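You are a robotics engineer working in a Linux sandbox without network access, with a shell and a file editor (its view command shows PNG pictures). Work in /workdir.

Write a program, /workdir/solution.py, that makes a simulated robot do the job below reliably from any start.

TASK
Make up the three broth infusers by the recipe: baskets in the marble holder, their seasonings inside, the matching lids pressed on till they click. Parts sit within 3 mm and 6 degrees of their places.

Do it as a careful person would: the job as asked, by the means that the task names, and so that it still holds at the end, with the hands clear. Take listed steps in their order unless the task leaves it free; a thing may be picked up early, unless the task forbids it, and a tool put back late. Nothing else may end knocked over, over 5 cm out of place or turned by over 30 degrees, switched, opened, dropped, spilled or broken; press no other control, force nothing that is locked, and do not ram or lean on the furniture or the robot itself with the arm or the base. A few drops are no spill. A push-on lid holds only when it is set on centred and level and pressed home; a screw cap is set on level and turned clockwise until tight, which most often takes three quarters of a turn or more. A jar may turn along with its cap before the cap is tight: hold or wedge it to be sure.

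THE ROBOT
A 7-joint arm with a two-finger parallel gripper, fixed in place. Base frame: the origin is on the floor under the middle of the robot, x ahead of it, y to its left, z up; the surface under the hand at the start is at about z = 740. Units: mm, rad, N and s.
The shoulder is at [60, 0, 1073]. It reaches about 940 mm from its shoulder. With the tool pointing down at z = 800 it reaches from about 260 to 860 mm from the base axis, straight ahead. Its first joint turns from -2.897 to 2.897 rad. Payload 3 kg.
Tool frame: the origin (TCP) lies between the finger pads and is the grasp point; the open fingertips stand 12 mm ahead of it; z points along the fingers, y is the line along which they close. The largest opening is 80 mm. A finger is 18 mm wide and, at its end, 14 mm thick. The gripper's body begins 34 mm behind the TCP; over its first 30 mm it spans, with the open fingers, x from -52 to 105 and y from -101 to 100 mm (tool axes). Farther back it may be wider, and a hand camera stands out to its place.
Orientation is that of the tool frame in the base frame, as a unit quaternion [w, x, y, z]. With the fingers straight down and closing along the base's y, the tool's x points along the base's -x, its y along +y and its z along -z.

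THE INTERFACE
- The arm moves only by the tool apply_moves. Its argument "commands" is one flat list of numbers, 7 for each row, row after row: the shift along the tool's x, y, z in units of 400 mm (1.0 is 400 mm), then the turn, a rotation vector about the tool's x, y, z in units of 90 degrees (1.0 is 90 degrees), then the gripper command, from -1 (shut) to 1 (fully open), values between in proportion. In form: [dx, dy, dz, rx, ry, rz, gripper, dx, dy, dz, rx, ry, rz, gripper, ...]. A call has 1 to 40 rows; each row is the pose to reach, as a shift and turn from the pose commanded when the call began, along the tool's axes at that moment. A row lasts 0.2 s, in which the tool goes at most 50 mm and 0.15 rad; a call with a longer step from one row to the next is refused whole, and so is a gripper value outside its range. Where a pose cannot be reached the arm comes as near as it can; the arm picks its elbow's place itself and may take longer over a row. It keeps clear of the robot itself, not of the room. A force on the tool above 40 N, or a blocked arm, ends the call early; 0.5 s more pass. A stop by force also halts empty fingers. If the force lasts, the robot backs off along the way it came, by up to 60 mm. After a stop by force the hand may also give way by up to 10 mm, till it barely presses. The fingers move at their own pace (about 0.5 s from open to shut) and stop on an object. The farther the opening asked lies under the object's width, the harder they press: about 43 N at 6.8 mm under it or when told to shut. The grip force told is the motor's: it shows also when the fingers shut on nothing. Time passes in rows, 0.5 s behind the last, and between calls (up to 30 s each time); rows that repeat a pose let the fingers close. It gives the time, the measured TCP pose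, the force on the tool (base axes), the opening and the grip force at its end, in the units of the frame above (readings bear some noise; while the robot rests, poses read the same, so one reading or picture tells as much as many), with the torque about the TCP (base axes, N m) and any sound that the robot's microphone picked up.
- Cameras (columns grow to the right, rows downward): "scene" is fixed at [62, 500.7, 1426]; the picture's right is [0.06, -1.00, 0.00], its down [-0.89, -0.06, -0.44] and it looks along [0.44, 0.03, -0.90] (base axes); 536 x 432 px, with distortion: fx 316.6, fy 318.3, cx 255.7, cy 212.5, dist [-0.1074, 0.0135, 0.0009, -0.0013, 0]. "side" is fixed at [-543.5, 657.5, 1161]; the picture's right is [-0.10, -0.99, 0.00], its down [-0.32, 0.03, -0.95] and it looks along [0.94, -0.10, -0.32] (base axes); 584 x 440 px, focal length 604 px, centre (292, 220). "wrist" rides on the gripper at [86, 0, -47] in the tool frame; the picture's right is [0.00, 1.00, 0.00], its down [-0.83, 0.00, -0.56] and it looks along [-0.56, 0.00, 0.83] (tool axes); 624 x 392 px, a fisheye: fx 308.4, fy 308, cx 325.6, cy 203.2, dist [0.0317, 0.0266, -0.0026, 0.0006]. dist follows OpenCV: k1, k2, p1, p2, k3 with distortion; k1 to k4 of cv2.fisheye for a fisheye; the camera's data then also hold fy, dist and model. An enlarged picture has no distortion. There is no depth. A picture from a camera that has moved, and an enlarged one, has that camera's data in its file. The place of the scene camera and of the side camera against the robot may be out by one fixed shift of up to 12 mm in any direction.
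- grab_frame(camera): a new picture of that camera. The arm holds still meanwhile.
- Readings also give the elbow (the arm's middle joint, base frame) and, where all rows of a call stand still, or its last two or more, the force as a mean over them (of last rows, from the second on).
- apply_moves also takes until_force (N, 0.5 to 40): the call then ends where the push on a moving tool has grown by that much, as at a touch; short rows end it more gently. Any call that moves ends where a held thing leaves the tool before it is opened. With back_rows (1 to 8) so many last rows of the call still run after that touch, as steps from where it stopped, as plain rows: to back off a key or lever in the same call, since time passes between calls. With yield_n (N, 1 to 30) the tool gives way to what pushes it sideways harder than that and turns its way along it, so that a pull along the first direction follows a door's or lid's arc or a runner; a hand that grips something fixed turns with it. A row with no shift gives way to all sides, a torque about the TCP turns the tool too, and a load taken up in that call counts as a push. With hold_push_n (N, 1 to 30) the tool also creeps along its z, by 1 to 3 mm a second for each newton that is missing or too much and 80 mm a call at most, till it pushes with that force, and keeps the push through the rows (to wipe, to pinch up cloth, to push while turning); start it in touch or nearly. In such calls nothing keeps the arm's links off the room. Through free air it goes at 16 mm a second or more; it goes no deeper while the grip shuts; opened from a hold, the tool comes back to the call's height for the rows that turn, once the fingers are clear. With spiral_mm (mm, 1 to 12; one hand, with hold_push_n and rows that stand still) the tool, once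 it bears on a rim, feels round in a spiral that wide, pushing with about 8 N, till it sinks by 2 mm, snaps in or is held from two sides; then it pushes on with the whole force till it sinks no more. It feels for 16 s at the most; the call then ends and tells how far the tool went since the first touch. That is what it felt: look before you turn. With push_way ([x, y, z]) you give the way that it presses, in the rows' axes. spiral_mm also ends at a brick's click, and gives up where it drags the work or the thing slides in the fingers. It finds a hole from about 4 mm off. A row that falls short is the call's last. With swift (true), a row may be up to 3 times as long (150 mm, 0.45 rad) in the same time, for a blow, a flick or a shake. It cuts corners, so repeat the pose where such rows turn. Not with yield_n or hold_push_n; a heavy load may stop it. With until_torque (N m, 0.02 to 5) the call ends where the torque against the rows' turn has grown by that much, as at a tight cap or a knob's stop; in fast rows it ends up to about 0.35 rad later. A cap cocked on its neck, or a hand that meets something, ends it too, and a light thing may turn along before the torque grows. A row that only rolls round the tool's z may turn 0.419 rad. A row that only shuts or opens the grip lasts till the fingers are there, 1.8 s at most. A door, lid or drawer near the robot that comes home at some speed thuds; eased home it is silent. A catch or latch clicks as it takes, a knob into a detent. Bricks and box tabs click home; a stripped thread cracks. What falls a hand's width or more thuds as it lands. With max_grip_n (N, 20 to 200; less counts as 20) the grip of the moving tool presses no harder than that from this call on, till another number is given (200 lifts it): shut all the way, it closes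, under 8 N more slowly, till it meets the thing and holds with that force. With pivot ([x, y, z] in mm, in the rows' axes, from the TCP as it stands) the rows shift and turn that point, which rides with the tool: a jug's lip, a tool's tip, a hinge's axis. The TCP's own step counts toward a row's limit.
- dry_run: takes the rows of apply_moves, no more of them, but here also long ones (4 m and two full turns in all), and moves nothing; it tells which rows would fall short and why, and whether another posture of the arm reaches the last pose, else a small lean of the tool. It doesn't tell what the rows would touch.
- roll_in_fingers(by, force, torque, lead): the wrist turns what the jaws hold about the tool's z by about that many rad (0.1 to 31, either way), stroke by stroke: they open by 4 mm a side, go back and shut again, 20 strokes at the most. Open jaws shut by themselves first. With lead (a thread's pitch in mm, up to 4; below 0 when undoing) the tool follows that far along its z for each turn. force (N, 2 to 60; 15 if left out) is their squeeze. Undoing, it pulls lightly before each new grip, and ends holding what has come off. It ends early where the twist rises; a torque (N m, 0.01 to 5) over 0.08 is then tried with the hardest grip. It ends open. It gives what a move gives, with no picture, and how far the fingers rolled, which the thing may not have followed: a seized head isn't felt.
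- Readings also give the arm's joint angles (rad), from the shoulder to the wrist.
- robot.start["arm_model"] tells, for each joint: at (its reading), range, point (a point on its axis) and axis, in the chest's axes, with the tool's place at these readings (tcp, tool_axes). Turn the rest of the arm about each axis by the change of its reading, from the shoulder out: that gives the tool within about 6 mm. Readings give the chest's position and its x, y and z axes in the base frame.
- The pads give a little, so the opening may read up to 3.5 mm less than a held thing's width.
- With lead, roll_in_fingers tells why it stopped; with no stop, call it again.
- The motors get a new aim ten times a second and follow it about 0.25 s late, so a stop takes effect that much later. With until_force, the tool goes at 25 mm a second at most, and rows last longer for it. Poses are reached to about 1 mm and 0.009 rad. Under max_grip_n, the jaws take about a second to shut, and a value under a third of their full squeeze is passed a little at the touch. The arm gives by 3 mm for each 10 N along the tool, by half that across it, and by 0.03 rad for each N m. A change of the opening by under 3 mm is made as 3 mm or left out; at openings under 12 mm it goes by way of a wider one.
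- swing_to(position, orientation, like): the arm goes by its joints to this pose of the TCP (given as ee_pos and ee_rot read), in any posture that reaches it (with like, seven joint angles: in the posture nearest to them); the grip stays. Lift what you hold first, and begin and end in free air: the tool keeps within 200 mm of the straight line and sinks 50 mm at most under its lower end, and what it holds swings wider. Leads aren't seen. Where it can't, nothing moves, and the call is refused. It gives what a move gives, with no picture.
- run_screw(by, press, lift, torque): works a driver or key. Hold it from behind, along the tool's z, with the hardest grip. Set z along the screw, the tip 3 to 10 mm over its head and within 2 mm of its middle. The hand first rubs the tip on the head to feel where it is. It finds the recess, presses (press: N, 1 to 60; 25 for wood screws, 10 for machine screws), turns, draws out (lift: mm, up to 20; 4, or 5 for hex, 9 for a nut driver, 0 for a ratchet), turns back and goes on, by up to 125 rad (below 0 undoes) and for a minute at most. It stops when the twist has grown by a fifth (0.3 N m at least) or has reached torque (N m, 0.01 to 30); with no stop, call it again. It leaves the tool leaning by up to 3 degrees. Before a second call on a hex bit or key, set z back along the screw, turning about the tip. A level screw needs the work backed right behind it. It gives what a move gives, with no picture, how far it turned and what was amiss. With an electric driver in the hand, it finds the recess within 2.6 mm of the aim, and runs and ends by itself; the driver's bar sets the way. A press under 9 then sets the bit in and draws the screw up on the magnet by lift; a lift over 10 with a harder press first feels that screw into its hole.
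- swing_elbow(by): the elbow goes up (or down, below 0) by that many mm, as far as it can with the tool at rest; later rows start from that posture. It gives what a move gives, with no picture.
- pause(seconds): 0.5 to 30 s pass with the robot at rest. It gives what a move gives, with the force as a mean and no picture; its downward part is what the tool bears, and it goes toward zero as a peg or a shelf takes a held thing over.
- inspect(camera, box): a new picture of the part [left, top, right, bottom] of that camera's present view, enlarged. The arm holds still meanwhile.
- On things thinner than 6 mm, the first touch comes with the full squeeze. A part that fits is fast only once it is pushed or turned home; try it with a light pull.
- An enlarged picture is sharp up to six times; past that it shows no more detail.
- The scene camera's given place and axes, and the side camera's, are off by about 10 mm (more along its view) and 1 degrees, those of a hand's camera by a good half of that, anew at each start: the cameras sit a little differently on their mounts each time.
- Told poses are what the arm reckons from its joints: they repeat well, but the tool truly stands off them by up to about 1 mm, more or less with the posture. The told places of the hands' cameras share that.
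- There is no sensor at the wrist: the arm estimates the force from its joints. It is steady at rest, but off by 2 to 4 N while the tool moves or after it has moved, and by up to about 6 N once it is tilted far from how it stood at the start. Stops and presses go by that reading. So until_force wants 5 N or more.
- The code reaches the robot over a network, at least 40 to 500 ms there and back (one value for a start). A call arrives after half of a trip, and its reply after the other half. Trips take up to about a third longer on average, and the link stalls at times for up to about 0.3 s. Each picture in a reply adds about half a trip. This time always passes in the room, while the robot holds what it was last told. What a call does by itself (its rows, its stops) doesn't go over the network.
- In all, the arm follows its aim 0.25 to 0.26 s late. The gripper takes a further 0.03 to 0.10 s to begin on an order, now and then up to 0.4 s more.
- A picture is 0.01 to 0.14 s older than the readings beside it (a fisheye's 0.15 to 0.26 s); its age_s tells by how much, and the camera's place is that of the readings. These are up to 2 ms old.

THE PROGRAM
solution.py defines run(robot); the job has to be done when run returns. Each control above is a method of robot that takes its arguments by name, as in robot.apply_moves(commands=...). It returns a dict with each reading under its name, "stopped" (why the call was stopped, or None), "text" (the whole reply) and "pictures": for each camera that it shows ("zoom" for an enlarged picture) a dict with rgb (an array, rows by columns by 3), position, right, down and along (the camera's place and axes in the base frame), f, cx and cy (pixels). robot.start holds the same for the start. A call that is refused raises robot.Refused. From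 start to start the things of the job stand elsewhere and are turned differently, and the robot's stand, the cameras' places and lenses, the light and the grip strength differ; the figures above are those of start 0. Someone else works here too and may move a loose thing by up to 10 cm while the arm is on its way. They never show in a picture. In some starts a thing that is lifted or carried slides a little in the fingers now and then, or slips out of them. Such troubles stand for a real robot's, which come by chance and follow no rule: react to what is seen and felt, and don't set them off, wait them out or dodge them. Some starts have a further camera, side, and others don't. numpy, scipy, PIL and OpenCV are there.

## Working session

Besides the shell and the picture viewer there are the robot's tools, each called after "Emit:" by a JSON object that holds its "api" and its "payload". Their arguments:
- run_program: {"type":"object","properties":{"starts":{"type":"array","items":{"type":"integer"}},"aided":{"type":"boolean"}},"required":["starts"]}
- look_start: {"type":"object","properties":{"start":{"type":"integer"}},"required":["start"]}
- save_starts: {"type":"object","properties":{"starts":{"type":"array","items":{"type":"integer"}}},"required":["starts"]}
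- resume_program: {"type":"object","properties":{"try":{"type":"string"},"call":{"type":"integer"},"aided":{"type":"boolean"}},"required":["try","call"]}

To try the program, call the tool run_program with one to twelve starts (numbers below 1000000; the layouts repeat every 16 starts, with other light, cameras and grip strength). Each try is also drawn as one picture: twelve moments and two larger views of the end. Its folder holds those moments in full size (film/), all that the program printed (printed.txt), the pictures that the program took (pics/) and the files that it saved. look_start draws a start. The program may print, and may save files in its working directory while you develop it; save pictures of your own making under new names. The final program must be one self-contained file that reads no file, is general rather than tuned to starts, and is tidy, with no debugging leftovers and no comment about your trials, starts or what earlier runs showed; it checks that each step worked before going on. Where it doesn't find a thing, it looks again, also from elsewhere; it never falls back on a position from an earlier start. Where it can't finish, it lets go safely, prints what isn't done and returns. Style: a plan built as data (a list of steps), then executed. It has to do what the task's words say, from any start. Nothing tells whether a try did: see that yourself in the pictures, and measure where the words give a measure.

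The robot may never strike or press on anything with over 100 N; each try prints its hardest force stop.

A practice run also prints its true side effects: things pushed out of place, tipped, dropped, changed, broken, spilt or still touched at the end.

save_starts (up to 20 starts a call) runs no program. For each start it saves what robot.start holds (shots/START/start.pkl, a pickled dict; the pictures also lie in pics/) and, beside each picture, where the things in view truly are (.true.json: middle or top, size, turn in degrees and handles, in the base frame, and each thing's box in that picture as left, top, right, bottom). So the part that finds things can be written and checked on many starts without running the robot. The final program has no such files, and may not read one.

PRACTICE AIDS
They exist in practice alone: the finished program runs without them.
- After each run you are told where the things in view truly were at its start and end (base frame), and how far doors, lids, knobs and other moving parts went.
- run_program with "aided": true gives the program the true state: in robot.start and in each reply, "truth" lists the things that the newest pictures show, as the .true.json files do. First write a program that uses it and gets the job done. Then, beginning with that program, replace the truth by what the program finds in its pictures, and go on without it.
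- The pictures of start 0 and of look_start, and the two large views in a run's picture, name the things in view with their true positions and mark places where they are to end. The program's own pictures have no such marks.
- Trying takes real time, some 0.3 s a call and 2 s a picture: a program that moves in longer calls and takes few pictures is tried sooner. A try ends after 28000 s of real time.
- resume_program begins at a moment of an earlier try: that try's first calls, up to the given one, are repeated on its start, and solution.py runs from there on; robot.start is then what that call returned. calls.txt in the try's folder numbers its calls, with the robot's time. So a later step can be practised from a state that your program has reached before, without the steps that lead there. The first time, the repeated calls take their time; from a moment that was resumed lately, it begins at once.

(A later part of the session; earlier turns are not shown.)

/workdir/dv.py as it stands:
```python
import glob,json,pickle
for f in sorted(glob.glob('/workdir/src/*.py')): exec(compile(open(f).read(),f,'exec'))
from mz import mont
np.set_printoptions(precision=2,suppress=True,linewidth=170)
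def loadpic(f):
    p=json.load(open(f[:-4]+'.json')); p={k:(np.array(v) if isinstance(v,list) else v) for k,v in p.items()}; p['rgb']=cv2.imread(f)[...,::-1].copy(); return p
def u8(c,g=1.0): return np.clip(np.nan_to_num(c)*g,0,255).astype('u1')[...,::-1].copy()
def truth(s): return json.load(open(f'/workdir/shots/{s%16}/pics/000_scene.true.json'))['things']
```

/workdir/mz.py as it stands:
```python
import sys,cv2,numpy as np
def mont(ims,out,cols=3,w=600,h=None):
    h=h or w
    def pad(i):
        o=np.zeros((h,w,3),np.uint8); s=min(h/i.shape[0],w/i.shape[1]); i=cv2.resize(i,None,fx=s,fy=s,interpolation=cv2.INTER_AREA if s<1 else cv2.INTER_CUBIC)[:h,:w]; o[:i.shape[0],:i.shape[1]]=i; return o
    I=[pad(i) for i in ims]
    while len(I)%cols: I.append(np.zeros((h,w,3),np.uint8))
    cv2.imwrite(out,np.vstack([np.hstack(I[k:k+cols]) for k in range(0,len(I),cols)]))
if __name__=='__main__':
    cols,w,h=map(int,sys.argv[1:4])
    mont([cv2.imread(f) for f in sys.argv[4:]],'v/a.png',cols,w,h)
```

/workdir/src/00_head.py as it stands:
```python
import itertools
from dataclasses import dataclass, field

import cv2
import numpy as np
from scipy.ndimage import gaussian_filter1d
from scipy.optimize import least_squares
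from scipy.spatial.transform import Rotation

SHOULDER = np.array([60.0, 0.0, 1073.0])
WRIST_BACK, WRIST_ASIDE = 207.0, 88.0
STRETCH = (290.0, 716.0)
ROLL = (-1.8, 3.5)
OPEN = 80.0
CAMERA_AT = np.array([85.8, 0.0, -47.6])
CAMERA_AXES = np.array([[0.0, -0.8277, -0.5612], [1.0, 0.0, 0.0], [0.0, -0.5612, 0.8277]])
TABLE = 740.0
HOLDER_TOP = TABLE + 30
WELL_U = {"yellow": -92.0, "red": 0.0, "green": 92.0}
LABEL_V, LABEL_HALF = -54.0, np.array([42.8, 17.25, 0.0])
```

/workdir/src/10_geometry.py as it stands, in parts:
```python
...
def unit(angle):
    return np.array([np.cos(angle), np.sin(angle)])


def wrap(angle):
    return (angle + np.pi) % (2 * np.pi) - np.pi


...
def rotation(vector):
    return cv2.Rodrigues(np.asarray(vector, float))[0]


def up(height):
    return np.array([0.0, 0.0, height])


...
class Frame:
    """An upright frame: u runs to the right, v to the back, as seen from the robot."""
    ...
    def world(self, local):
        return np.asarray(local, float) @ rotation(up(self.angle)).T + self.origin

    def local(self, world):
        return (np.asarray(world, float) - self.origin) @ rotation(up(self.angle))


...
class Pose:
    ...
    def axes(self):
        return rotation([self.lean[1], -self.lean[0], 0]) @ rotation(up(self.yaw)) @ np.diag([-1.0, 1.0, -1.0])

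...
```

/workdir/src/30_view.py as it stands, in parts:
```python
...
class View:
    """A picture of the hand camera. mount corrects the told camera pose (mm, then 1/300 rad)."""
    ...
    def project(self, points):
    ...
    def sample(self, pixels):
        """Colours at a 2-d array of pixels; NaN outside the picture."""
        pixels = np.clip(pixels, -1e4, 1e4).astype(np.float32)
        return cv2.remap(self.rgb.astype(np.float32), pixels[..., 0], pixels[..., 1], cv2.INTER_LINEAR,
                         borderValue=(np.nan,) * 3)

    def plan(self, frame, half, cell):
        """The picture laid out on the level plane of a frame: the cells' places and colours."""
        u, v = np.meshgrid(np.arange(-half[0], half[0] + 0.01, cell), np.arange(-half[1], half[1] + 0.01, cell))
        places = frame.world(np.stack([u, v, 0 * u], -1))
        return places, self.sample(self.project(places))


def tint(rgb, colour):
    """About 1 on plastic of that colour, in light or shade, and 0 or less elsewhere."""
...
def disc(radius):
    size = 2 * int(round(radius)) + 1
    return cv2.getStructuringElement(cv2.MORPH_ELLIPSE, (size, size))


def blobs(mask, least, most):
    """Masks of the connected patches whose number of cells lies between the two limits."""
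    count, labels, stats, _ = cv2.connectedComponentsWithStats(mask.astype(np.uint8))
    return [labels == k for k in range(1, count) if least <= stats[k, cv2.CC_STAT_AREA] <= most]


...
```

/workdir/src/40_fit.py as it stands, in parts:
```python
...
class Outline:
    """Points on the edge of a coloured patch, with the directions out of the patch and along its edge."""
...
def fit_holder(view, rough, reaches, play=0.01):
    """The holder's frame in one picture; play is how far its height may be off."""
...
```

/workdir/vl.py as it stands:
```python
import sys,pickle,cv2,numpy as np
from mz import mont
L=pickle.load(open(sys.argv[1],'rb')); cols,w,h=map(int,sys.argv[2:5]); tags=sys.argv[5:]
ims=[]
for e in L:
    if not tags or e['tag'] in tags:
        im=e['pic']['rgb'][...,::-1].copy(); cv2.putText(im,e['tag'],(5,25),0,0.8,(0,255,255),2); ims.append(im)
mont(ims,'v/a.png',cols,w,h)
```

View /workdir/v/a.png

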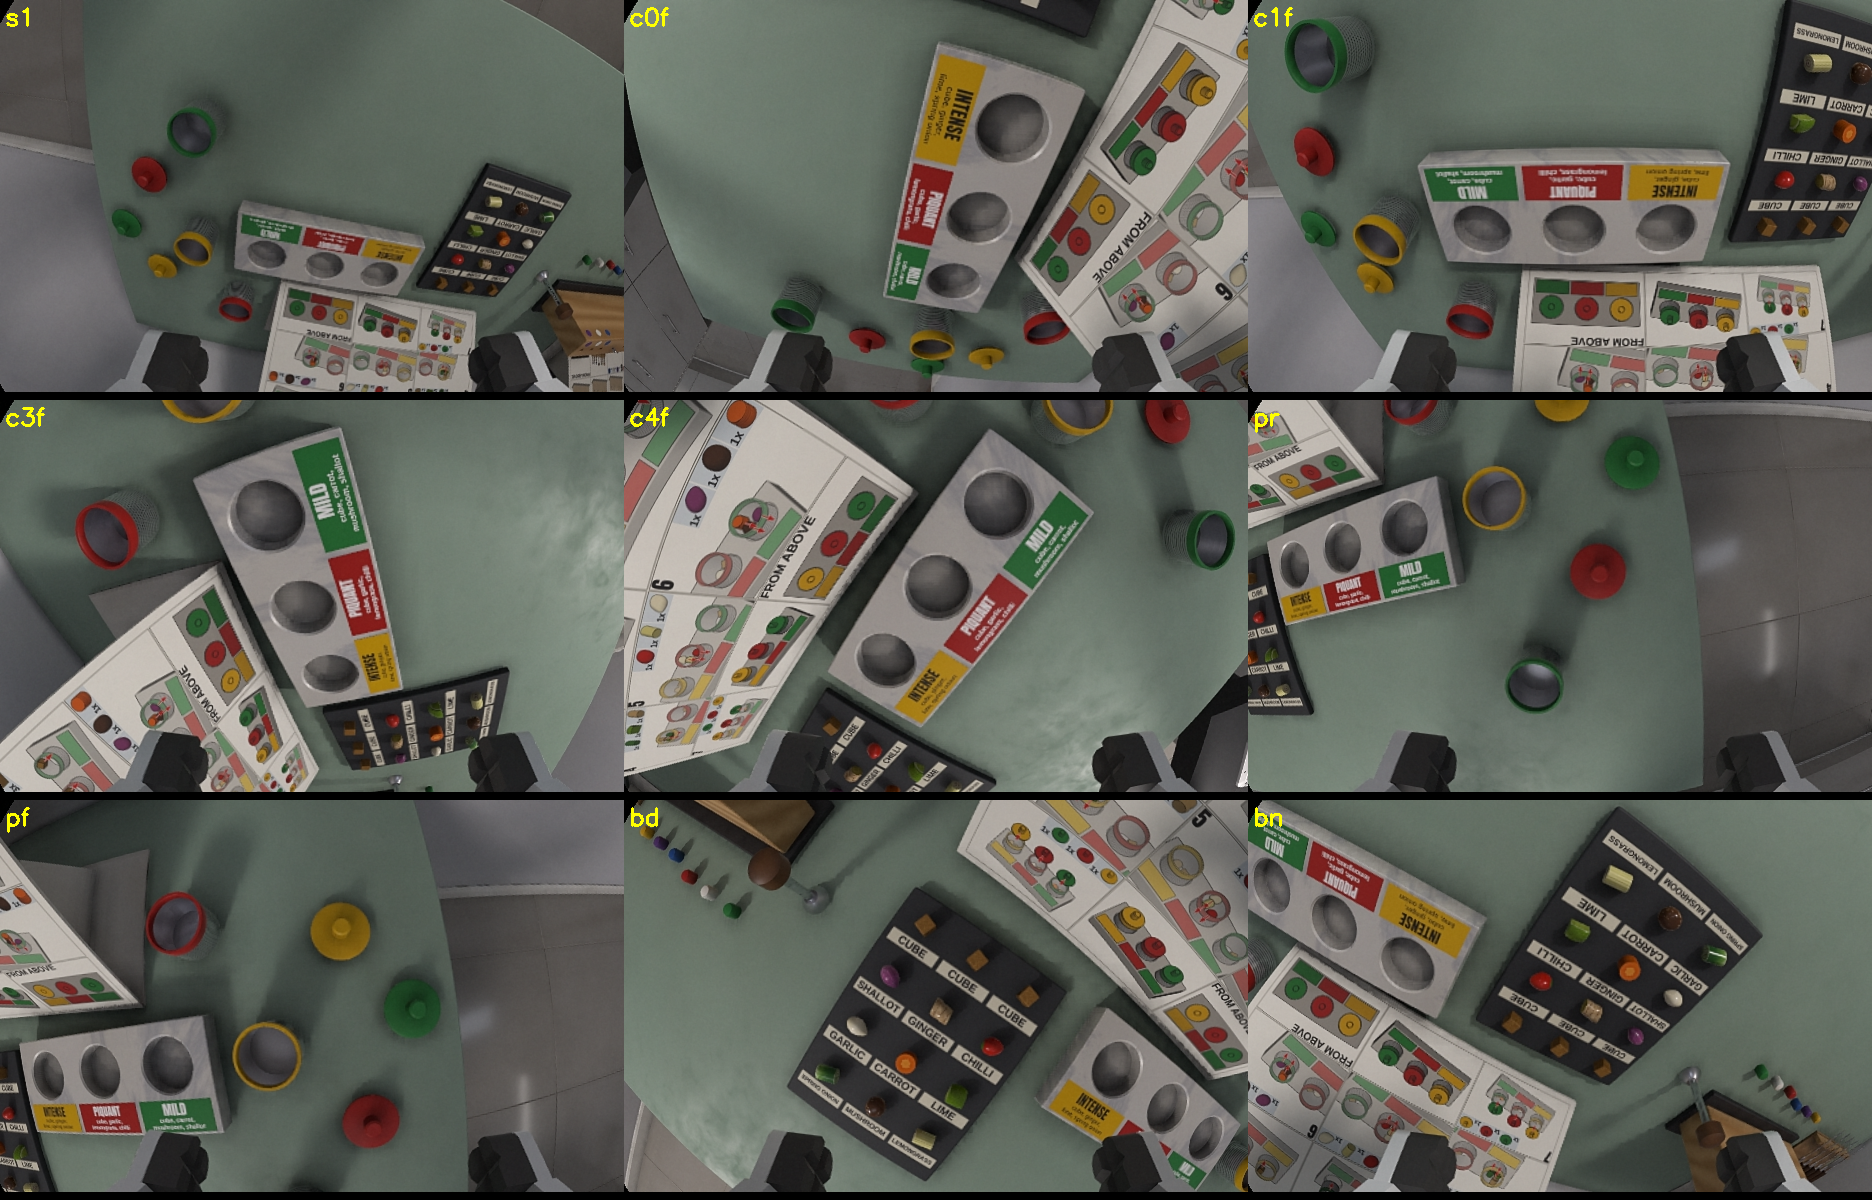

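```bash
cd /workdir && cat meas2.py | head -60; python - <<'E'
import pickle
L=pickle.load(open('runs/005_start0/log.pkl','rb'))
print([(e['tag'],e['pic']['rgb'].shape) for e in L])
E
python vl.py runs/005_start0/log.pkl 5 380 380
```

```text
from vis0 import *
from mz import mont
L={e['tag']:e for e in pickle.load(open('runs/005_start0/log.pkl','rb'))}
x=np.load('x0.npy')
A=np.arange(0,2*np.pi,2*np.pi/72); U=np.c_[np.cos(A),np.sin(A),0*A]; T=np.c_[-np.sin(A),np.cos(A),0*A]
def band(v,c,r,z0,z1,sg):
    P=np.r_[c,0]+U*r; face=((v.c-P)*U*sg).sum(1)>0; P[:,2]=np.where(face,z0,z1); return P,(U*sg,T)
def fit(V,model,p,c):
    for reach in (16,8,4,4):
        E=[(v,k,*edges(v,*m,c,reach)) for v in V for k,m in enumerate(model(v,p))]
        def res(p): return np.concatenate([(((v.project(model(v,p)[k][0])-uv)*n).sum(1))[ok] for v,k,uv,n,ok in E])
        s=least_squares(res,p,loss='cauchy',f_scale=1); p=s.x
    print(p,len(s.fun),np.median(abs(s.fun))); return p
Vk=[View(L[t]['pic'],x) for t in('k0','k1','k2')]; Vl=[View(L[t]['pic'],x) for t in('l0','l1')]
mk=lambda v,p:[band(v,p[:2],p[2],p[4],p[5],1),band(v,p[:2],p[3],p[6],p[5],-1)]
pk=fit(Vk,mk,np.array([412,410,29,25,783,795,790.]),'green')
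ml=lambda v,p:[band(v,p[:2],p[2],p[3],p[4],1)]
pl=fit(Vl,ml,np.array([567,345,29.5,746,750.]),'green')
ims=[]
for V,m,p in((Vk,mk,pk),(Vl,ml,pl)):
    for v in V:
        im=np.clip(v.rgb[...,::-1]*1.6,0,255).astype('u1').copy()
        for P,_ in m(v,p):
            for q in v.project(P): cv2.circle(im,tuple(np.round(q).astype(int)),1,(0,0,255),-1)
        if m is ml:
            for r,z in((8,770),(25,740)):
                for q in v.project(np.r_[p[:2],z]+U[::2]*r): cv2.circle(im,tuple(np.round(q).astype(int)),1,(255,255,0),-1)
        else:
            for r,z in((28,740),(25,742)):
                for q in v.project(np.r_[p[:2],z]+U[::2]*r): cv2.circle(im,tuple(np.round(q).astype(int)),1,(255,255,0) if r>26 else (0,255,255),-1)
        ims.append(im[100:524,100:524])
ims.append(L['l2']['pic']['rgb'][...,::-1])
mont(ims,'v/a.png',3,520,520)
[('h0_f', (392, 624, 3)), ('h0', (624, 624, 3)), ('h1', (624, 624, 3)), ('h2', (624, 624, 3)), ('card0', (624, 624, 3)), ('cardz0', (624, 624, 3)), ('cardz1', (624, 624, 3)), ('cardz2', (624, 624, 3)), ('b0', (624, 624, 3)), ('h3', (624, 624, 3)), ('h4', (624, 624, 3)), ('h5', (624, 624, 3)), ('b1_f', (392, 624, 3)), ('b1', (624, 624, 3)), ('h6', (624, 624, 3)), ('h7', (624, 624, 3)), ('k0', (624, 624, 3)), ('l0_f', (392, 624, 3)), ('l0', (624, 624, 3)), ('l1', (624, 624, 3)), ('k1', (624, 624, 3)), ('k2', (624, 624, 3)), ('l2', (624, 624, 3)), ('hand', (440, 584, 3)), ('hand', (440, 584, 3)), ('hand', (440, 584, 3)), ('fing', (392, 624, 3)), ('fingz', (624, 624, 3))]
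```

View /workdir/v/a.png

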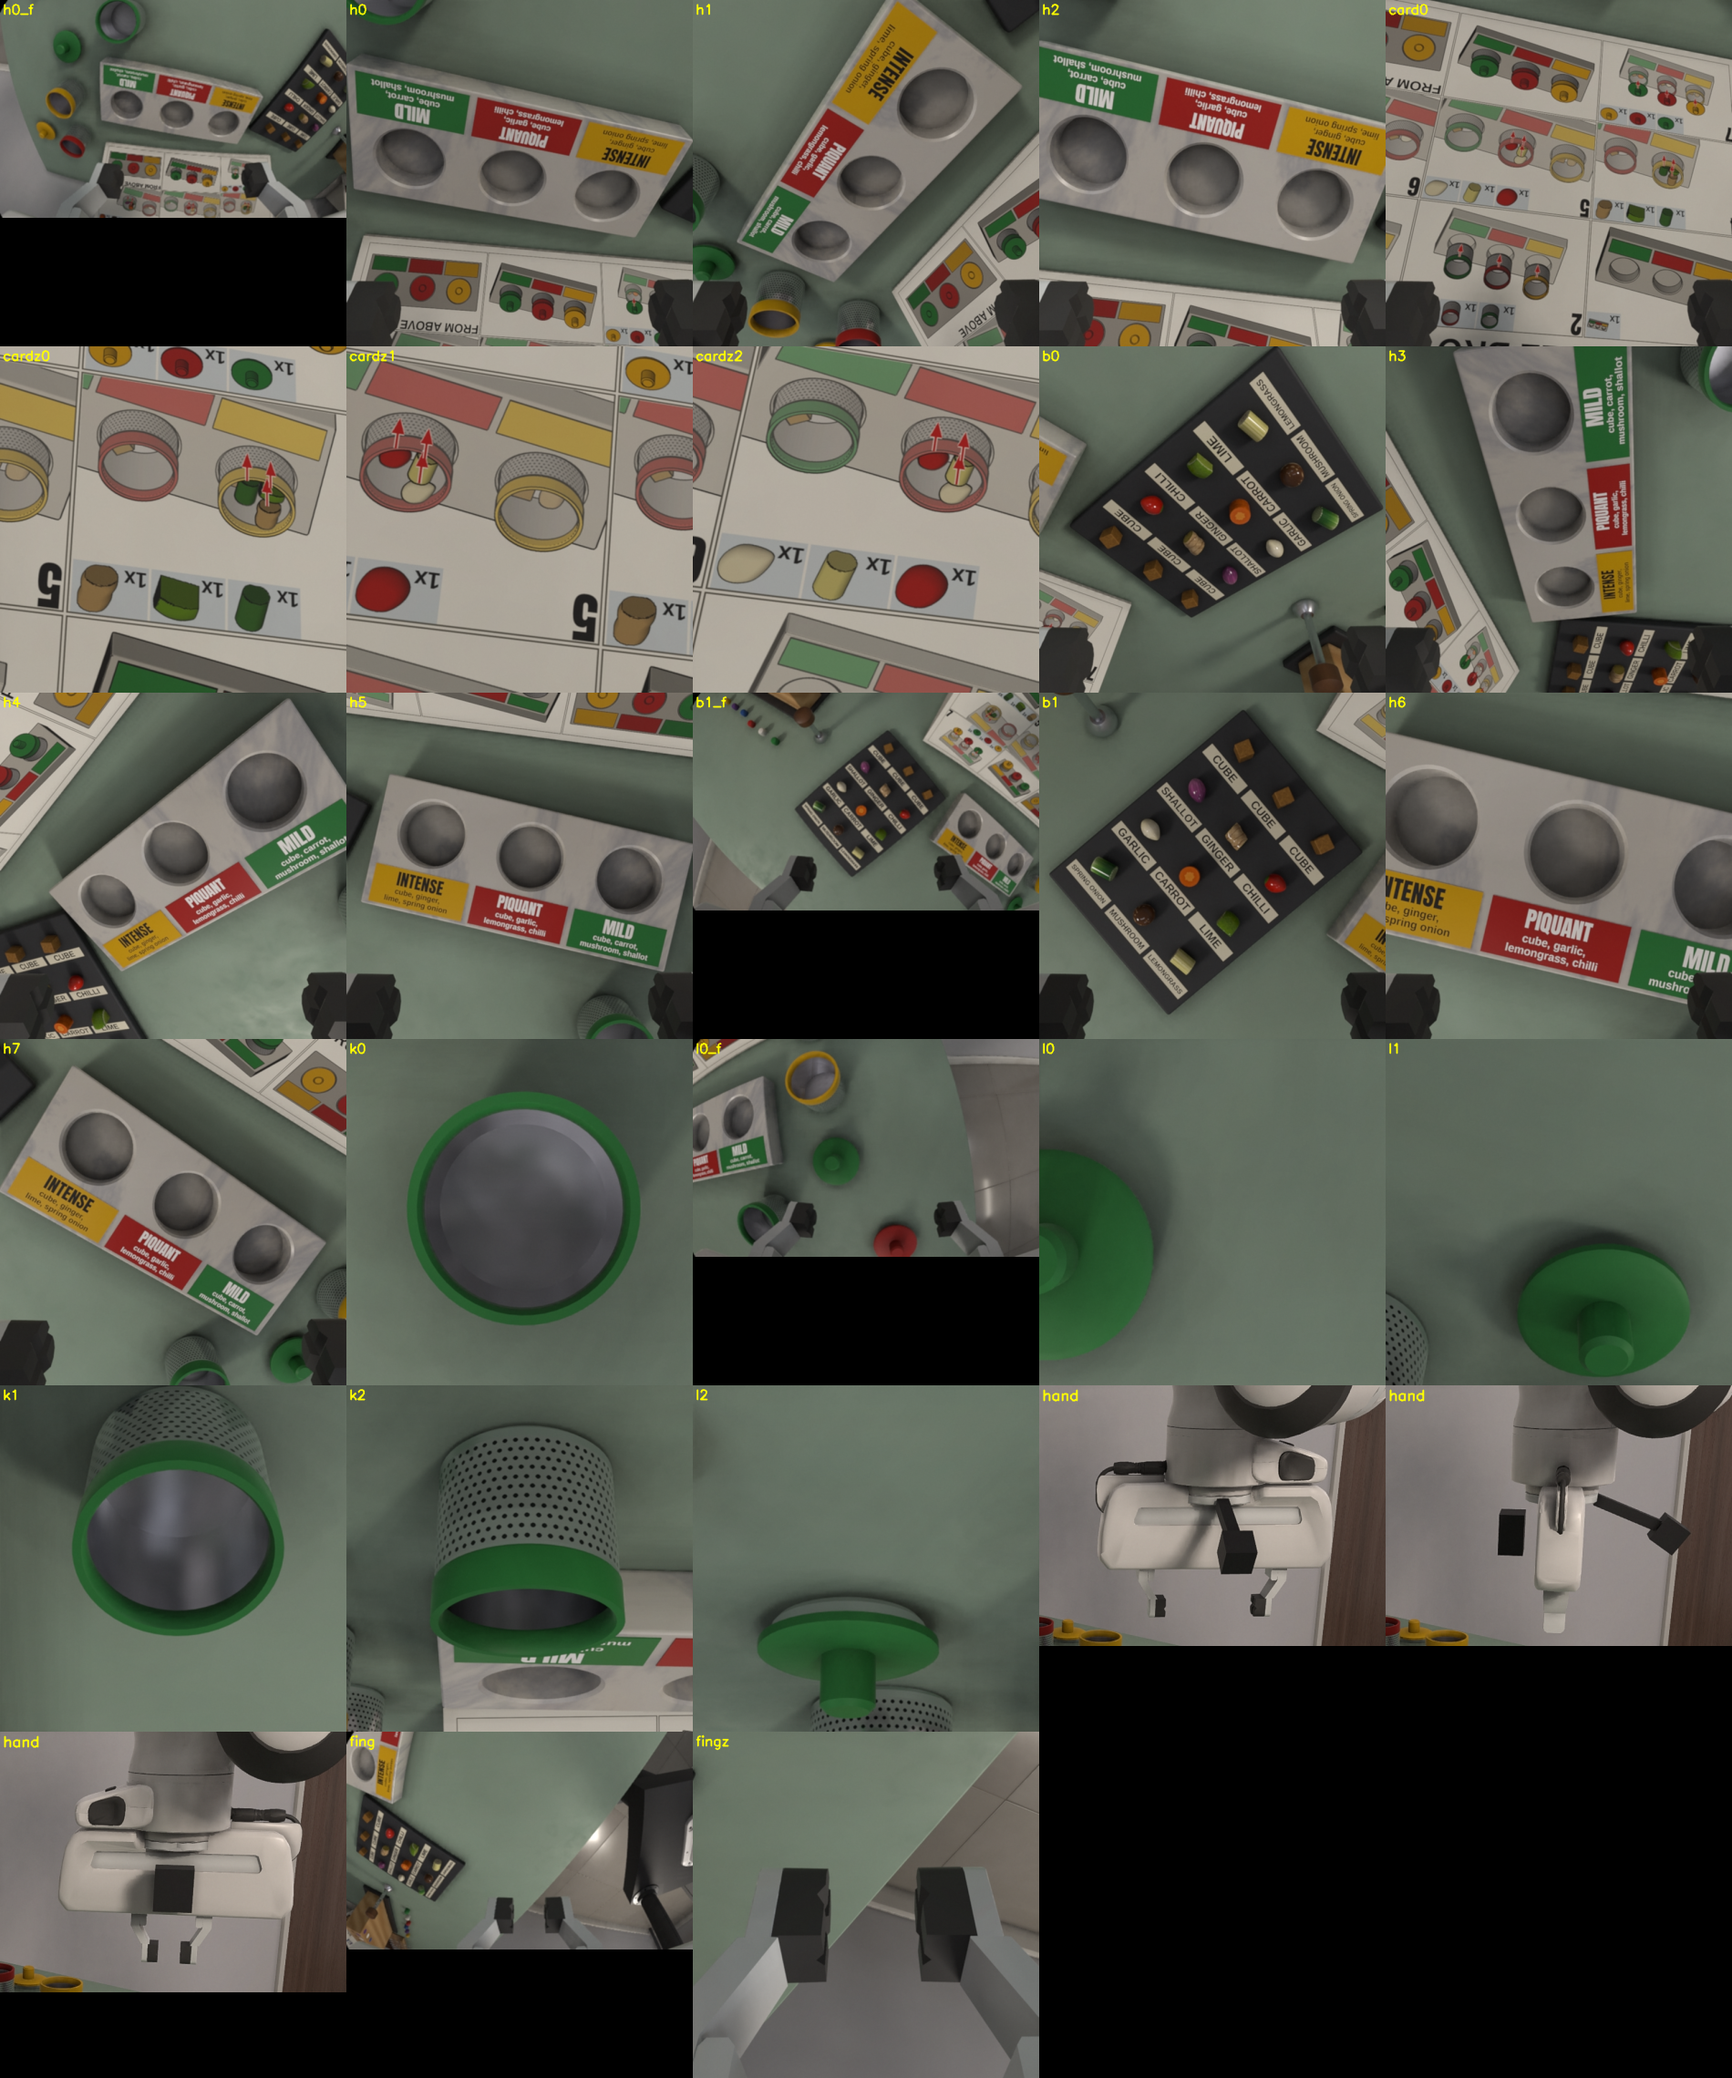

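```bash
cd /workdir && cat >> src/00_head.py <<'E'
RIMS = {"basket": ((29.2, 11.0, 1), (26.8, 9.0, -1)), "lid": ((29.5, 3.0, 1),)}
RIM_HEIGHT = {"basket": 55.0, "lid": 10.0}
CARD_LEAN, CARD_SIZE = np.radians(30), (420.0, 300.0)
E
cat > src/50_parts.py <<'E'
# ---------------------------------------------------------------- baskets and lids

def circle(count):
    angles = np.arange(count) * 2 * np.pi / count
    return np.stack([np.cos(angles), np.sin(angles), 0 * angles], 1)


def rim_outlines(view, kind, colour, top, turn):
    """The silhouette of a basket's band or a lid's disc, given the middle of its top and its axes."""
    outward = circle(60) @ turn.T
    outlines = []
    for radius, depth, side in RIMS[kind]:
        edge = top + radius * outward
        facing = side * ((view.at - edge) * outward).sum(1) > 0
        outlines.append(Outline(edge - depth * np.outer(facing, turn[:, 2]), side * outward,
                                np.cross(turn[:, 2], outward), colour))
    return outlines


def fit_rim(view, kind, colour, top, play, loose=False):
    """The middle of the rim's top, its slant (a rotation vector) and the share of its outline that is seen.
    play is how far the guess may be off; a loose part may also be slanted."""
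    def model(values):
        turn = rotation([*values[3:] / 30, 0])
        return [(view, outline) for outline in rim_outlines(view, kind, colour, values[:3], turn)]

    pixel = np.linalg.norm(top - view.at) / view.picture["f"]
    reaches = [max(3.0, reach / pixel) for reach in (play, play / 2, 1.5, 1.0)]
    stiffness = np.array([0.1, 0.1, 0.1] if loose else [1.0, 100.0, 100.0])
    values, share = fit(model, [*top, 0, 0], reaches, lambda trial: (trial[2:] - [top[2], 0, 0]) * stiffness)
    return values[:3], np.r_[values[3:] / 30, 0], share


def spot_rims(view, kind, colour, middle, reach):
    """Likely places of a rim of that kind and colour, at the height of the middle, the best first."""
    places, colours = view.plan(Frame(middle - up(RIMS[kind][0][1] / 2), 0.0), (reach + 42, reach + 42), 1.5)
    coloured = np.clip(np.nan_to_num(tint(colours, colour)), 0, 0.8).astype(np.float32)
    radius = np.hypot(*np.mgrid[-42:42.1:1.5, -42:42.1:1.5])
    zones = {"basket": ((25, 30, 1), (0, 16, -1), (36, 42, -0.5)), "lid": ((0, 16, 0.5), (16, 28, 0.5), (33, 40, -1))}
    kernel = sum(weight * zone / zone.sum() for low, high, weight in zones[kind]
                 for zone in [(low <= radius) & (radius <= high)])
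    score = cv2.filter2D(coloured, -1, kernel, borderType=cv2.BORDER_CONSTANT)
    peaks = (score == cv2.dilate(score, np.ones((21, 21)))) & (score > {"basket": 0.15, "lid": 0.4}[kind])
    return [np.r_[place[:2], middle[2]] for place in places[peaks][np.argsort(-score[peaks])[:4]]]


def find_rim(view, kind, colour, middle, reach):
    """The middle of the top of an upright basket's or lid's rim, or None."""
    for guess in spot_rims(view, kind, colour, middle, reach):
        top, _, share = fit_rim(view, kind, colour, guess, 5.0)
        if share > 0.6 and abs(top[2] - guess[2]) < 15:
            return top
    return None
E
cat > t6.py <<'E'
from dv import *
import time
cal=pickle.load(open('cal6.pkl','rb'))
for s in (2,3,4,6,9,10):
    L={e['tag']:e for e in pickle.load(open(f'runs/006_start{s}/log.pkl','rb'))}; m,o,a=cal[s]; H=Frame(o,a)
    T={t['name']:np.array(t['centre']) for t in truth(s)}
    for kind in RIMS:
        for c in WELL_U:
            out=[]; ref=T.get(f'{c} infuser {kind}')
            for tag in ('s1','pr','pf','c1f'):
                v=View(L[tag]['pic'],m); mid=H.world([150,-50,0]); mid[2]=740+RIM_HEIGHT[kind]
                R=[fit_rim(v,kind,c,g,5.0) for g in spot_rims(v,kind,c,mid,420)]
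                R.sort(key=lambda r:-r[2])
                if not R: out.append('-'.ljust(30)); continue
                if ref is None: ref=R[0][0]
                d=R[0][0]-[ref[0],ref[1],mid[2]]
                out.append(f"{d[0]:5.1f} {d[1]:5.1f} {d[2]:5.1f} {R[0][2]:.2f} {R[1][2] if len(R)>1 else 0:.2f}".ljust(30))
            print(s,kind[0],c[0],'|'.join(out))
E
time python t6.py
```

```text
2 b y   0.2  -2.5  -2.4 0.97 0.31   |  1.4  -0.5   0.4 1.00 0.21   |  1.5   0.7   0.3 1.00 0.17   | -1.4  -1.1  -1.1 0.93 0.26   
2 b r  -2.3  -4.2   0.1 0.33 0.29   |-32.9 112.3   0.1 0.17 0.16   |  1.1  -0.8   2.4 1.00 0.15   |-26.4 260.0  -0.1 0.30 0.23   
2 b g  -0.7   0.0   0.1 1.00 0.23   |  1.5   1.4  -1.8 1.00 0.22   |138.5  55.0   0.1 0.23 0.16   | -1.1   1.8   0.6 0.99 0.28   
2 l y  -2.3  -2.9  -0.5 1.00 0.38   |-199.6 381.9  -0.0 0.35 0.32  |  1.5  -0.9   0.4 1.00 0.37   | -3.0  -0.6   0.0 0.45 0.42   
2 l r   0.0   0.0 -10.2 1.00 0.00   | -2.1   6.4  -2.8 1.00 0.00   | -2.5   7.4  -2.5 1.00 0.00   | -4.2   3.4  -4.1 1.00 0.40   
2 l g   0.0   0.0  -0.4 1.00 0.00   |  3.6   0.4  -0.0 1.00 0.00   |  4.2   1.5  -0.2 1.00 0.00   |  0.0   1.0  -0.6 0.93 0.40   
3 b y   0.4  -4.8   0.1 0.93 0.29   |  1.6  -1.3   1.4 1.00 0.16   |  1.7   0.0   3.5 1.00 0.15   | -1.6  -3.5   0.0 0.93 0.21   
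3 b r   9.7  -1.8  -6.8 0.95 0.28   |  2.9  -1.6  -1.6 0.78 0.12   |  2.3  -0.5  -0.1 1.00 0.28   |  4.0  -4.0  -2.9 0.94 0.26   
3 b g  -1.1  -2.5  -0.1 1.00 0.28   | -2.1   0.4  -4.8 1.00 0.16   | 53.5 164.2   0.1 0.21 0.16   | -3.6  -0.6   0.6 0.79 0.25   
3 l y  -0.5  -6.3  -0.2 1.00 0.40   |-440.6 193.4  -0.1 0.38 0.27  |  0.1  -1.4   0.8 1.00 0.32   | -1.6  -5.5  -0.4 0.77 0.40   
3 l r   0.0   0.0  -8.8 1.00 0.00   | -5.8   2.8  -3.3 1.00 0.32   | -6.5   3.8  -1.2 1.00 0.32   | -6.3  -0.3  -3.1 1.00 0.52   
3 l g   0.0   0.0  -0.5 1.00 0.00   |  1.5   3.8  -2.0 1.00 0.33   |  1.0   4.8  -1.1 1.00 0.00   | -1.7   1.1  -0.8 0.92 0.37   
4 b y   0.0   0.8  -0.0 0.94 0.32   | -1.1   1.4   0.5 1.00 0.21   | -0.6   1.3   1.0 1.00 0.15   |  0.0   0.8  -0.3 0.91 0.29   
4 b r   5.2   4.0  -5.6 0.97 0.29   | -2.2   1.9  -0.5 0.77 0.18   | -1.5   2.1   0.2 1.00 0.15   | -0.4   1.6  -0.9 0.60 0.30   
4 b g   0.5  -0.3   0.1 1.00 0.28   | -1.3   0.5  -1.4 1.00 0.16   |  0.3   0.4  -0.2 0.28 0.18   |  0.0   0.2   0.2 0.98 0.28   
4 l y  -0.8   1.4  -0.2 1.00 0.38   |-447.9 172.6  -0.1 0.33 0.32  | -1.5   2.3   0.6 1.00 0.33   | -0.7   1.8  -0.4 0.92 0.42   
4 l r   0.0   0.0  -6.4 1.00 0.35   | -6.1   0.9  -2.2 1.00 0.30   | -5.6   0.5  -1.0 1.00 0.00   | -2.6  -0.6  -2.4 0.75 0.52   
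4 l g   0.0   0.0  -0.4 1.00 0.00   | -1.2   1.0  -0.6 1.00 0.00   | -0.8   0.7  -0.3 1.00 0.00   | -0.2   0.4  -0.3 0.95 0.40   
6 b y  -0.8  -1.7  -0.5 0.93 0.25   |  0.4   1.7   0.4 1.00 0.14   | -0.5   2.6   1.9 1.00 0.16   | -3.5  -1.3   0.2 0.92 0.20   
6 b r   8.9   2.0  -7.2 0.97 0.28   |  1.1  -0.2   0.1 0.49 0.17   |  0.1   1.6   0.3 1.00 0.14   |  4.9  -0.7  -4.8 0.61 0.26   
6 b g  -1.1  -0.4   0.2 1.00 0.25   | -0.1   3.1  -0.5 1.00 0.20   | 87.6  59.4   0.2 0.17 0.11   | -2.6   0.3  -0.2 1.00 0.24   
6 l y  -0.1  -3.4  -0.4 1.00 0.38   |-463.0 157.4  -0.1 0.28 0.27  | -0.8   0.8   0.1 1.00 0.33   | -2.1  -2.3  -0.1 0.60 0.38   
6 l r   0.0   0.0  -9.4 1.00 0.00   | -5.1   2.8  -3.1 1.00 0.00   | -6.2   3.6  -0.8 1.00 0.00   | -5.0  -0.7  -4.5 1.00 0.50   
6 l g   0.0   0.0  -7.2 1.00 0.00   | -5.7   2.0  -1.0 1.00 0.00   | -6.7   3.0  -0.5 1.00 0.00   | -5.4  -1.2  -3.3 0.68 0.33   
9 b y   0.7  -3.6  -0.4 0.94 0.28   |  1.3  -0.4   1.2 1.00 0.19   |  1.2   0.5   2.5 1.00 0.14   | -1.3  -2.5  -0.2 0.89 0.22   
9 b r   9.4   2.4  -7.1 0.96 0.27   |  2.2  -0.8   0.4 0.46 0.14   |  1.8   0.3   1.5 1.00 0.15   |  4.0  -1.3  -3.0 0.94 0.23   
9 b g  -1.1  -1.3  -0.1 1.00 0.24   | -1.9   0.8  -4.2 1.00 0.17   | 96.5 320.8   0.0 0.15 0.00   | -2.9   0.1   0.2 0.99 0.23   
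9 l y  -0.9  -4.6  -0.2 1.00 0.38   |-378.9 169.0  -0.0 0.33 0.32  |  0.2  -0.2   2.6 1.00 1.00   | -1.3  -3.4  -0.5 0.92 0.42   
9 l r   0.0   0.0  -7.5 1.00 1.00   | -4.9   2.5  -0.9 1.00 0.30   | -5.6   3.3  -0.7 1.00 0.37   | -5.0  -0.7  -2.9 0.97 0.47   
9 l g   0.0   0.0  -0.6 1.00 0.00   |  1.4   3.2  -0.6 1.00 0.32   |  1.1   4.1  -1.0 1.00 0.00   |  1.9   0.2  -2.9 0.90 0.22   
10 b y   1.5  -1.1  -0.8 0.97 0.31   |  1.0   0.8   3.1 1.00 0.18   |  1.0   1.1   3.5 1.00 0.12   |  0.7  -0.5  -0.8 0.93 0.22   
10 b r  14.8   7.1 -10.8 0.82 0.29   |-197.8 162.6   0.0 0.18 0.18  |  1.4   0.3   2.5 1.00 0.15   |  0.1  -3.1   0.1 0.68 0.29   
10 b g   0.6  -0.7   0.5 1.00 0.28   |  0.7   2.3  -0.2 1.00 0.18   |197.0 201.2   0.0 0.17 0.15   | -0.4   0.6   1.2 1.00 0.26   
10 l y   0.5  -2.2  -0.3 1.00 0.38   |-411.9 211.4  -0.1 0.35 0.30  |  0.8   1.1   0.7 1.00 0.33   |  4.2  -1.8  -3.0 0.92 0.38   
10 l r   0.0   0.0  -7.5 1.00 0.57   | -4.6   2.2  -4.1 1.00 0.00   | -4.1   2.3  -0.7 0.67 0.00   | -3.0  -0.7  -2.9 1.00 0.63   
10 l g   0.0   0.0  -0.2 1.00 0.00   |  1.2   3.3  -0.0 1.00 0.00   |  0.9   3.2  -0.0 1.00 0.00   | -0.3   0.9  -0.3 0.93 0.38   
real	0m21.433s
user	0m20.889s
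sys	0m1.033s
```

```bash
cd /workdir && cat >> src/00_head.py <<'E'
BOARD_TOP = TABLE + 12
# Coloured marks on the card's bottom row: left of its right edge, up its slope, and half their size.
CARD_MARKS = {"yellow": ((115, 32.5, 17, 7), (115, 57, 10, 10), (245, 73, 7, 5)),
              "red": ((75.5, 32.5, 17, 7), (75.5, 57, 10, 10), (207, 68, 7, 5)),
              "green": ((36, 32.5, 17, 7), (36, 57, 10, 10), (172, 64, 7, 5))}
E
cat > src/55_room.py <<'E'
# ---------------------------------------------------------------- card and board

def find_card(views, holder):
    """The frame of the recipe card's lower right corner, or None."""
    marks = {colour: np.array([[du * wide - left, *(rise + dw * high) * unit(np.pi / 2 - CARD_LEAN)]
                               for left, rise, wide, high in patches for du in (-1, 0, 1) for dw in (-1, 1)])
             for colour, patches in CARD_MARKS.items()}
    best = np.array([90.0, 130.0, 0.0])
    for steps, counts in (((8, 7, 0.06), (22, 12, 7)), ((2, 2, 0.015), (6, 6, 6))):
        tries = best + np.array(list(itertools.product(*(range(-n, n + 1) for n in counts)))) * steps
        frames = [Frame(holder.world([u, v, TABLE - HOLDER_TOP]), holder.angle + turn) for u, v, turn in tries]
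        scores = np.zeros(len(frames))
        for colour, points in marks.items():
            places = np.array([frame.world(points) for frame in frames])
            for view in views:
                scores += np.clip(np.nan_to_num(tint(view.sample(view.project(places)), colour)), 0, 0.7).mean(1)
        best = tries[scores.argmax()]
    return frames[scores.argmax()] if scores.max() > 0.25 * 3 * len(views) else None


def find_board(view):
    """The dark board's frame, its half size and the colour of its labels, or None."""
    places, colours = view.plan(Frame(np.array([*view.at[:2], BOARD_TOP]), 0.0), (500, 500), 2.0)
    light = colours.mean(-1)
    dark = (light < 0.62 * np.nanmedian(light)) & (colours[..., 1] < 1.06 * colours[..., ::2].mean(-1) + 2)
    solid = cv2.morphologyEx(cv2.morphologyEx(dark.astype(np.uint8), cv2.MORPH_CLOSE, disc(8)), cv2.MORPH_OPEN, disc(15))
    for blob in blobs(solid, 30000 / 4, 65000 / 4):
        middle, size, degrees = cv2.minAreaRect(places[blob][:, :2].astype(np.float32))
        if blob.sum() * 4 > 0.85 * size[0] * size[1]:
            labels = blob & (light > np.nanpercentile(light[blob], 92))
            return Frame(np.array([*middle, BOARD_TOP]), np.radians(degrees)), np.array(size) / 2, np.median(colours[labels], 0)
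    return None
E
cat > t7.py <<'E'
from dv import *
import time
cal=pickle.load(open('cal6.pkl','rb')); ims=[]
for s in (2,3,4,6,9,10):
    L={e['tag']:e for e in pickle.load(open(f'runs/006_start{s}/log.pkl','rb'))}; m,o,a=cal[s]; H=Frame(o,a)
    V={t:View(e['pic'],m) for t,e in L.items()}
    print(s,'fisheye holder',[H.local(fit_holder(V[f'c{i}f'],H,(4,3))[0].origin)[:2].round(1).tolist() for i in range(6)])
    for tags in (('s1',),('c1f',),('c4f',),('c1f','c4f')):
        t=time.time(); C=find_card([V[k] for k in tags],H); print('  card',tags,C and (H.local(C.origin),round(np.degrees(C.angle-H.angle),1)),round(time.time()-t,1))
    for tag in ('s1','bd','bn'):
        B=find_board(V[tag]); print('  board',tag,B and (H.local(B[0].origin),round(np.degrees(wrap(B[0].angle-H.angle)),1),B[1]*2,B[2]))
    for tag in ('bn',):
        v=V[tag]; im=u8(v.rgb)
        P=C.world([[u,w*np.sin(CARD_LEAN),w*np.cos(CARD_LEAN)] for u in np.linspace(-420,0,30) for w in np.linspace(0,300,20) if u in(-420,0) or w in (0,300)])
        for q in v.project(P): cv2.circle(im,tuple(np.round(q).astype(int)),2,(0,0,255),-1)
        ims.append(im)
mont(ims,'v/a.png',3,624,392)
E
time python t7.py
```

```text
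2 fisheye holder [[0.4, -0.4], [0.3, -0.7], [0.5, -0.4], [-0.0, 0.4], [0.1, 0.7], [-0.5, 0.6]]
  card ('s1',) (array([130., 104., -30.]), np.float64(-6.9)) 0.7
  card ('c1f',) (array([128., 102., -30.]), np.float64(-7.7)) 0.7
  card ('c4f',) (array([130., 113., -30.]), np.float64(-5.2)) 0.7
  card ('c1f', 'c4f') (array([128., 105., -30.]), np.float64(-6.9)) 0.7
  board s1 (array([-289.81,  -73.59,  -18.1 ]), np.float64(168.2), array([195.11, 259.83]), array([135.02, 136.79, 126.69], dtype=float32))
  board bd (array([-295.86,  -72.32,  -18.1 ]), np.float64(167.9), array([188.73, 258.36]), array([151.23, 152.84, 142.54], dtype=float32))
  board bn (array([-292.86,  -74.55,  -18.1 ]), np.float64(167.9), array([189.81, 257.93]), array([154.2 , 155.55, 144.8 ], dtype=float32))
3 fisheye holder [[-0.2, -0.7], [0.3, -0.2], [0.4, -0.3], [-0.0, 0.5], [0.0, 0.5], [-0.3, 0.8]]
  card ('s1',) (array([ 94.,  59., -30.]), np.float64(-14.6)) 0.7
  card ('c1f',) (array([ 98.,  86., -30.]), np.float64(-7.7)) 0.7
  card ('c4f',) (array([ 94.,  65., -30.]), np.float64(-12.9)) 0.7
  card ('c1f', 'c4f') (array([ 96.,  80., -30.]), np.float64(-9.5)) 0.7
  board s1 None
  board bd (array([-274.95,  -86.11,  -17.99]), np.float64(83.6), array([268.07, 190.04]), array([157.92, 153.02, 139.04], dtype=float32))
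  board bn (array([-271.84,  -87.24,  -17.99]), np.float64(83.5), array([258.56, 191.2 ]), array([172.41, 166.48, 150.49], dtype=float32))
4 fisheye holder [[0.2, -0.7], [0.3, 0.1], [0.3, -0.6], [-0.2, 0.6], [0.2, 0.7], [-0.3, 0.6]]
  card ('s1',) (array([146., 108., -30.]), np.float64(-8.6)) 0.7
  card ('c1f',) (array([144., 107., -30.]), np.float64(-9.5)) 0.7
  card ('c4f',) (array([146., 114., -30.]), np.float64(-7.7)) 0.7
  card ('c1f', 'c4f') (array([146., 114., -30.]), np.float64(-7.7)) 0.8
  board s1 None
  board bd (array([-281.65,  -54.57,  -18.07]), np.float64(80.3), array([264.68, 190.85]), array([161.12, 155.21, 144.54], dtype=float32))
  board bn (array([-276.98,  -60.82,  -18.07]), np.float64(80.0), array([259.14, 197.02]), array([131.01, 125.78, 116.75], dtype=float32))
6 fisheye holder [[0.6, -0.2], [0.4, 0.0], [0.4, -0.4], [-0.1, 0.3], [0.0, 0.7], [-0.8, 0.4]]
  card ('s1',) (array([ 84.,  55., -30.]), np.float64(-6.0)) 0.7
  card ('c1f',) (array([ 82.,  55., -30.]), np.float64(-6.0)) 0.7
  card ('c4f',) (array([ 84.,  79., -30.]), np.float64(0.0)) 0.7
  card ('c1f', 'c4f') (array([ 84.,  79., -30.]), np.float64(0.0)) 0.7
  board s1 None
  board bd (array([-251.4 ,  -77.72,  -18.04]), np.float64(89.1), array([265.86, 214.28]), array([175.23, 170.97, 162.39], dtype=float32))
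  board bn (array([-248.89,  -80.53,  -18.04]), np.float64(89.2), array([264.68, 215.61]), array([157.75, 153.58, 144.3 ], dtype=float32))
9 fisheye holder [[0.2, -0.7], [0.5, -0.1], [0.4, -0.4], [-0.2, 0.4], [-0.0, 0.4], [-0.4, 0.3]]
  card ('s1',) (array([ 60.,  44., -30.]), np.float64(-8.6)) 0.7
  card ('c1f',) (array([ 56.,  42., -30.]), np.float64(-9.5)) 0.7
  card ('c4f',) (array([ 58.,  53., -30.]), np.float64(-6.9)) 0.7
  card ('c1f', 'c4f') (array([ 58.,  53., -30.]), np.float64(-6.9)) 0.7
  board s1 None
  board bd (array([-276.95,  -93.1 ,  -18.04]), np.float64(89.4), array([263.05, 189.42]), array([164.33, 156.98, 143.78], dtype=float32))
  board bn (array([-273.14,  -94.37,  -18.04]), np.float64(89.2), array([258.57, 191.89]), array([161.24, 153.61, 139.33], dtype=float32))
10 fisheye holder [[0.4, -0.6], [0.4, 0.0], [0.5, -0.5], [-0.0, 0.5], [0.3, 0.6], [-0.5, 0.7]]
  card ('s1',) (array([108.,  89., -30.]), np.float64(-0.9)) 0.7
  card ('c1f',) (array([108.,  92., -30.]), np.float64(0.9)) 0.7
  card ('c4f',) (array([108., 103., -30.]), np.float64(2.6)) 0.7
  card ('c1f', 'c4f') (array([108.,  99., -30.]), np.float64(1.7)) 0.7
  board s1 None
  board bd (array([-287.43, -120.78,  -18.07]), np.float64(93.3), array([306.93, 189.78]), array([136.68, 137.23, 126.73], dtype=float32))
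  board bn (array([-284.82, -101.12,  -18.07]), np.float64(93.7), array([258.21, 190.99]), array([146.16, 146.59, 134.54], dtype=float32))
real	0m18.536s
user	0m18.428s
sys	0m0.467s
```

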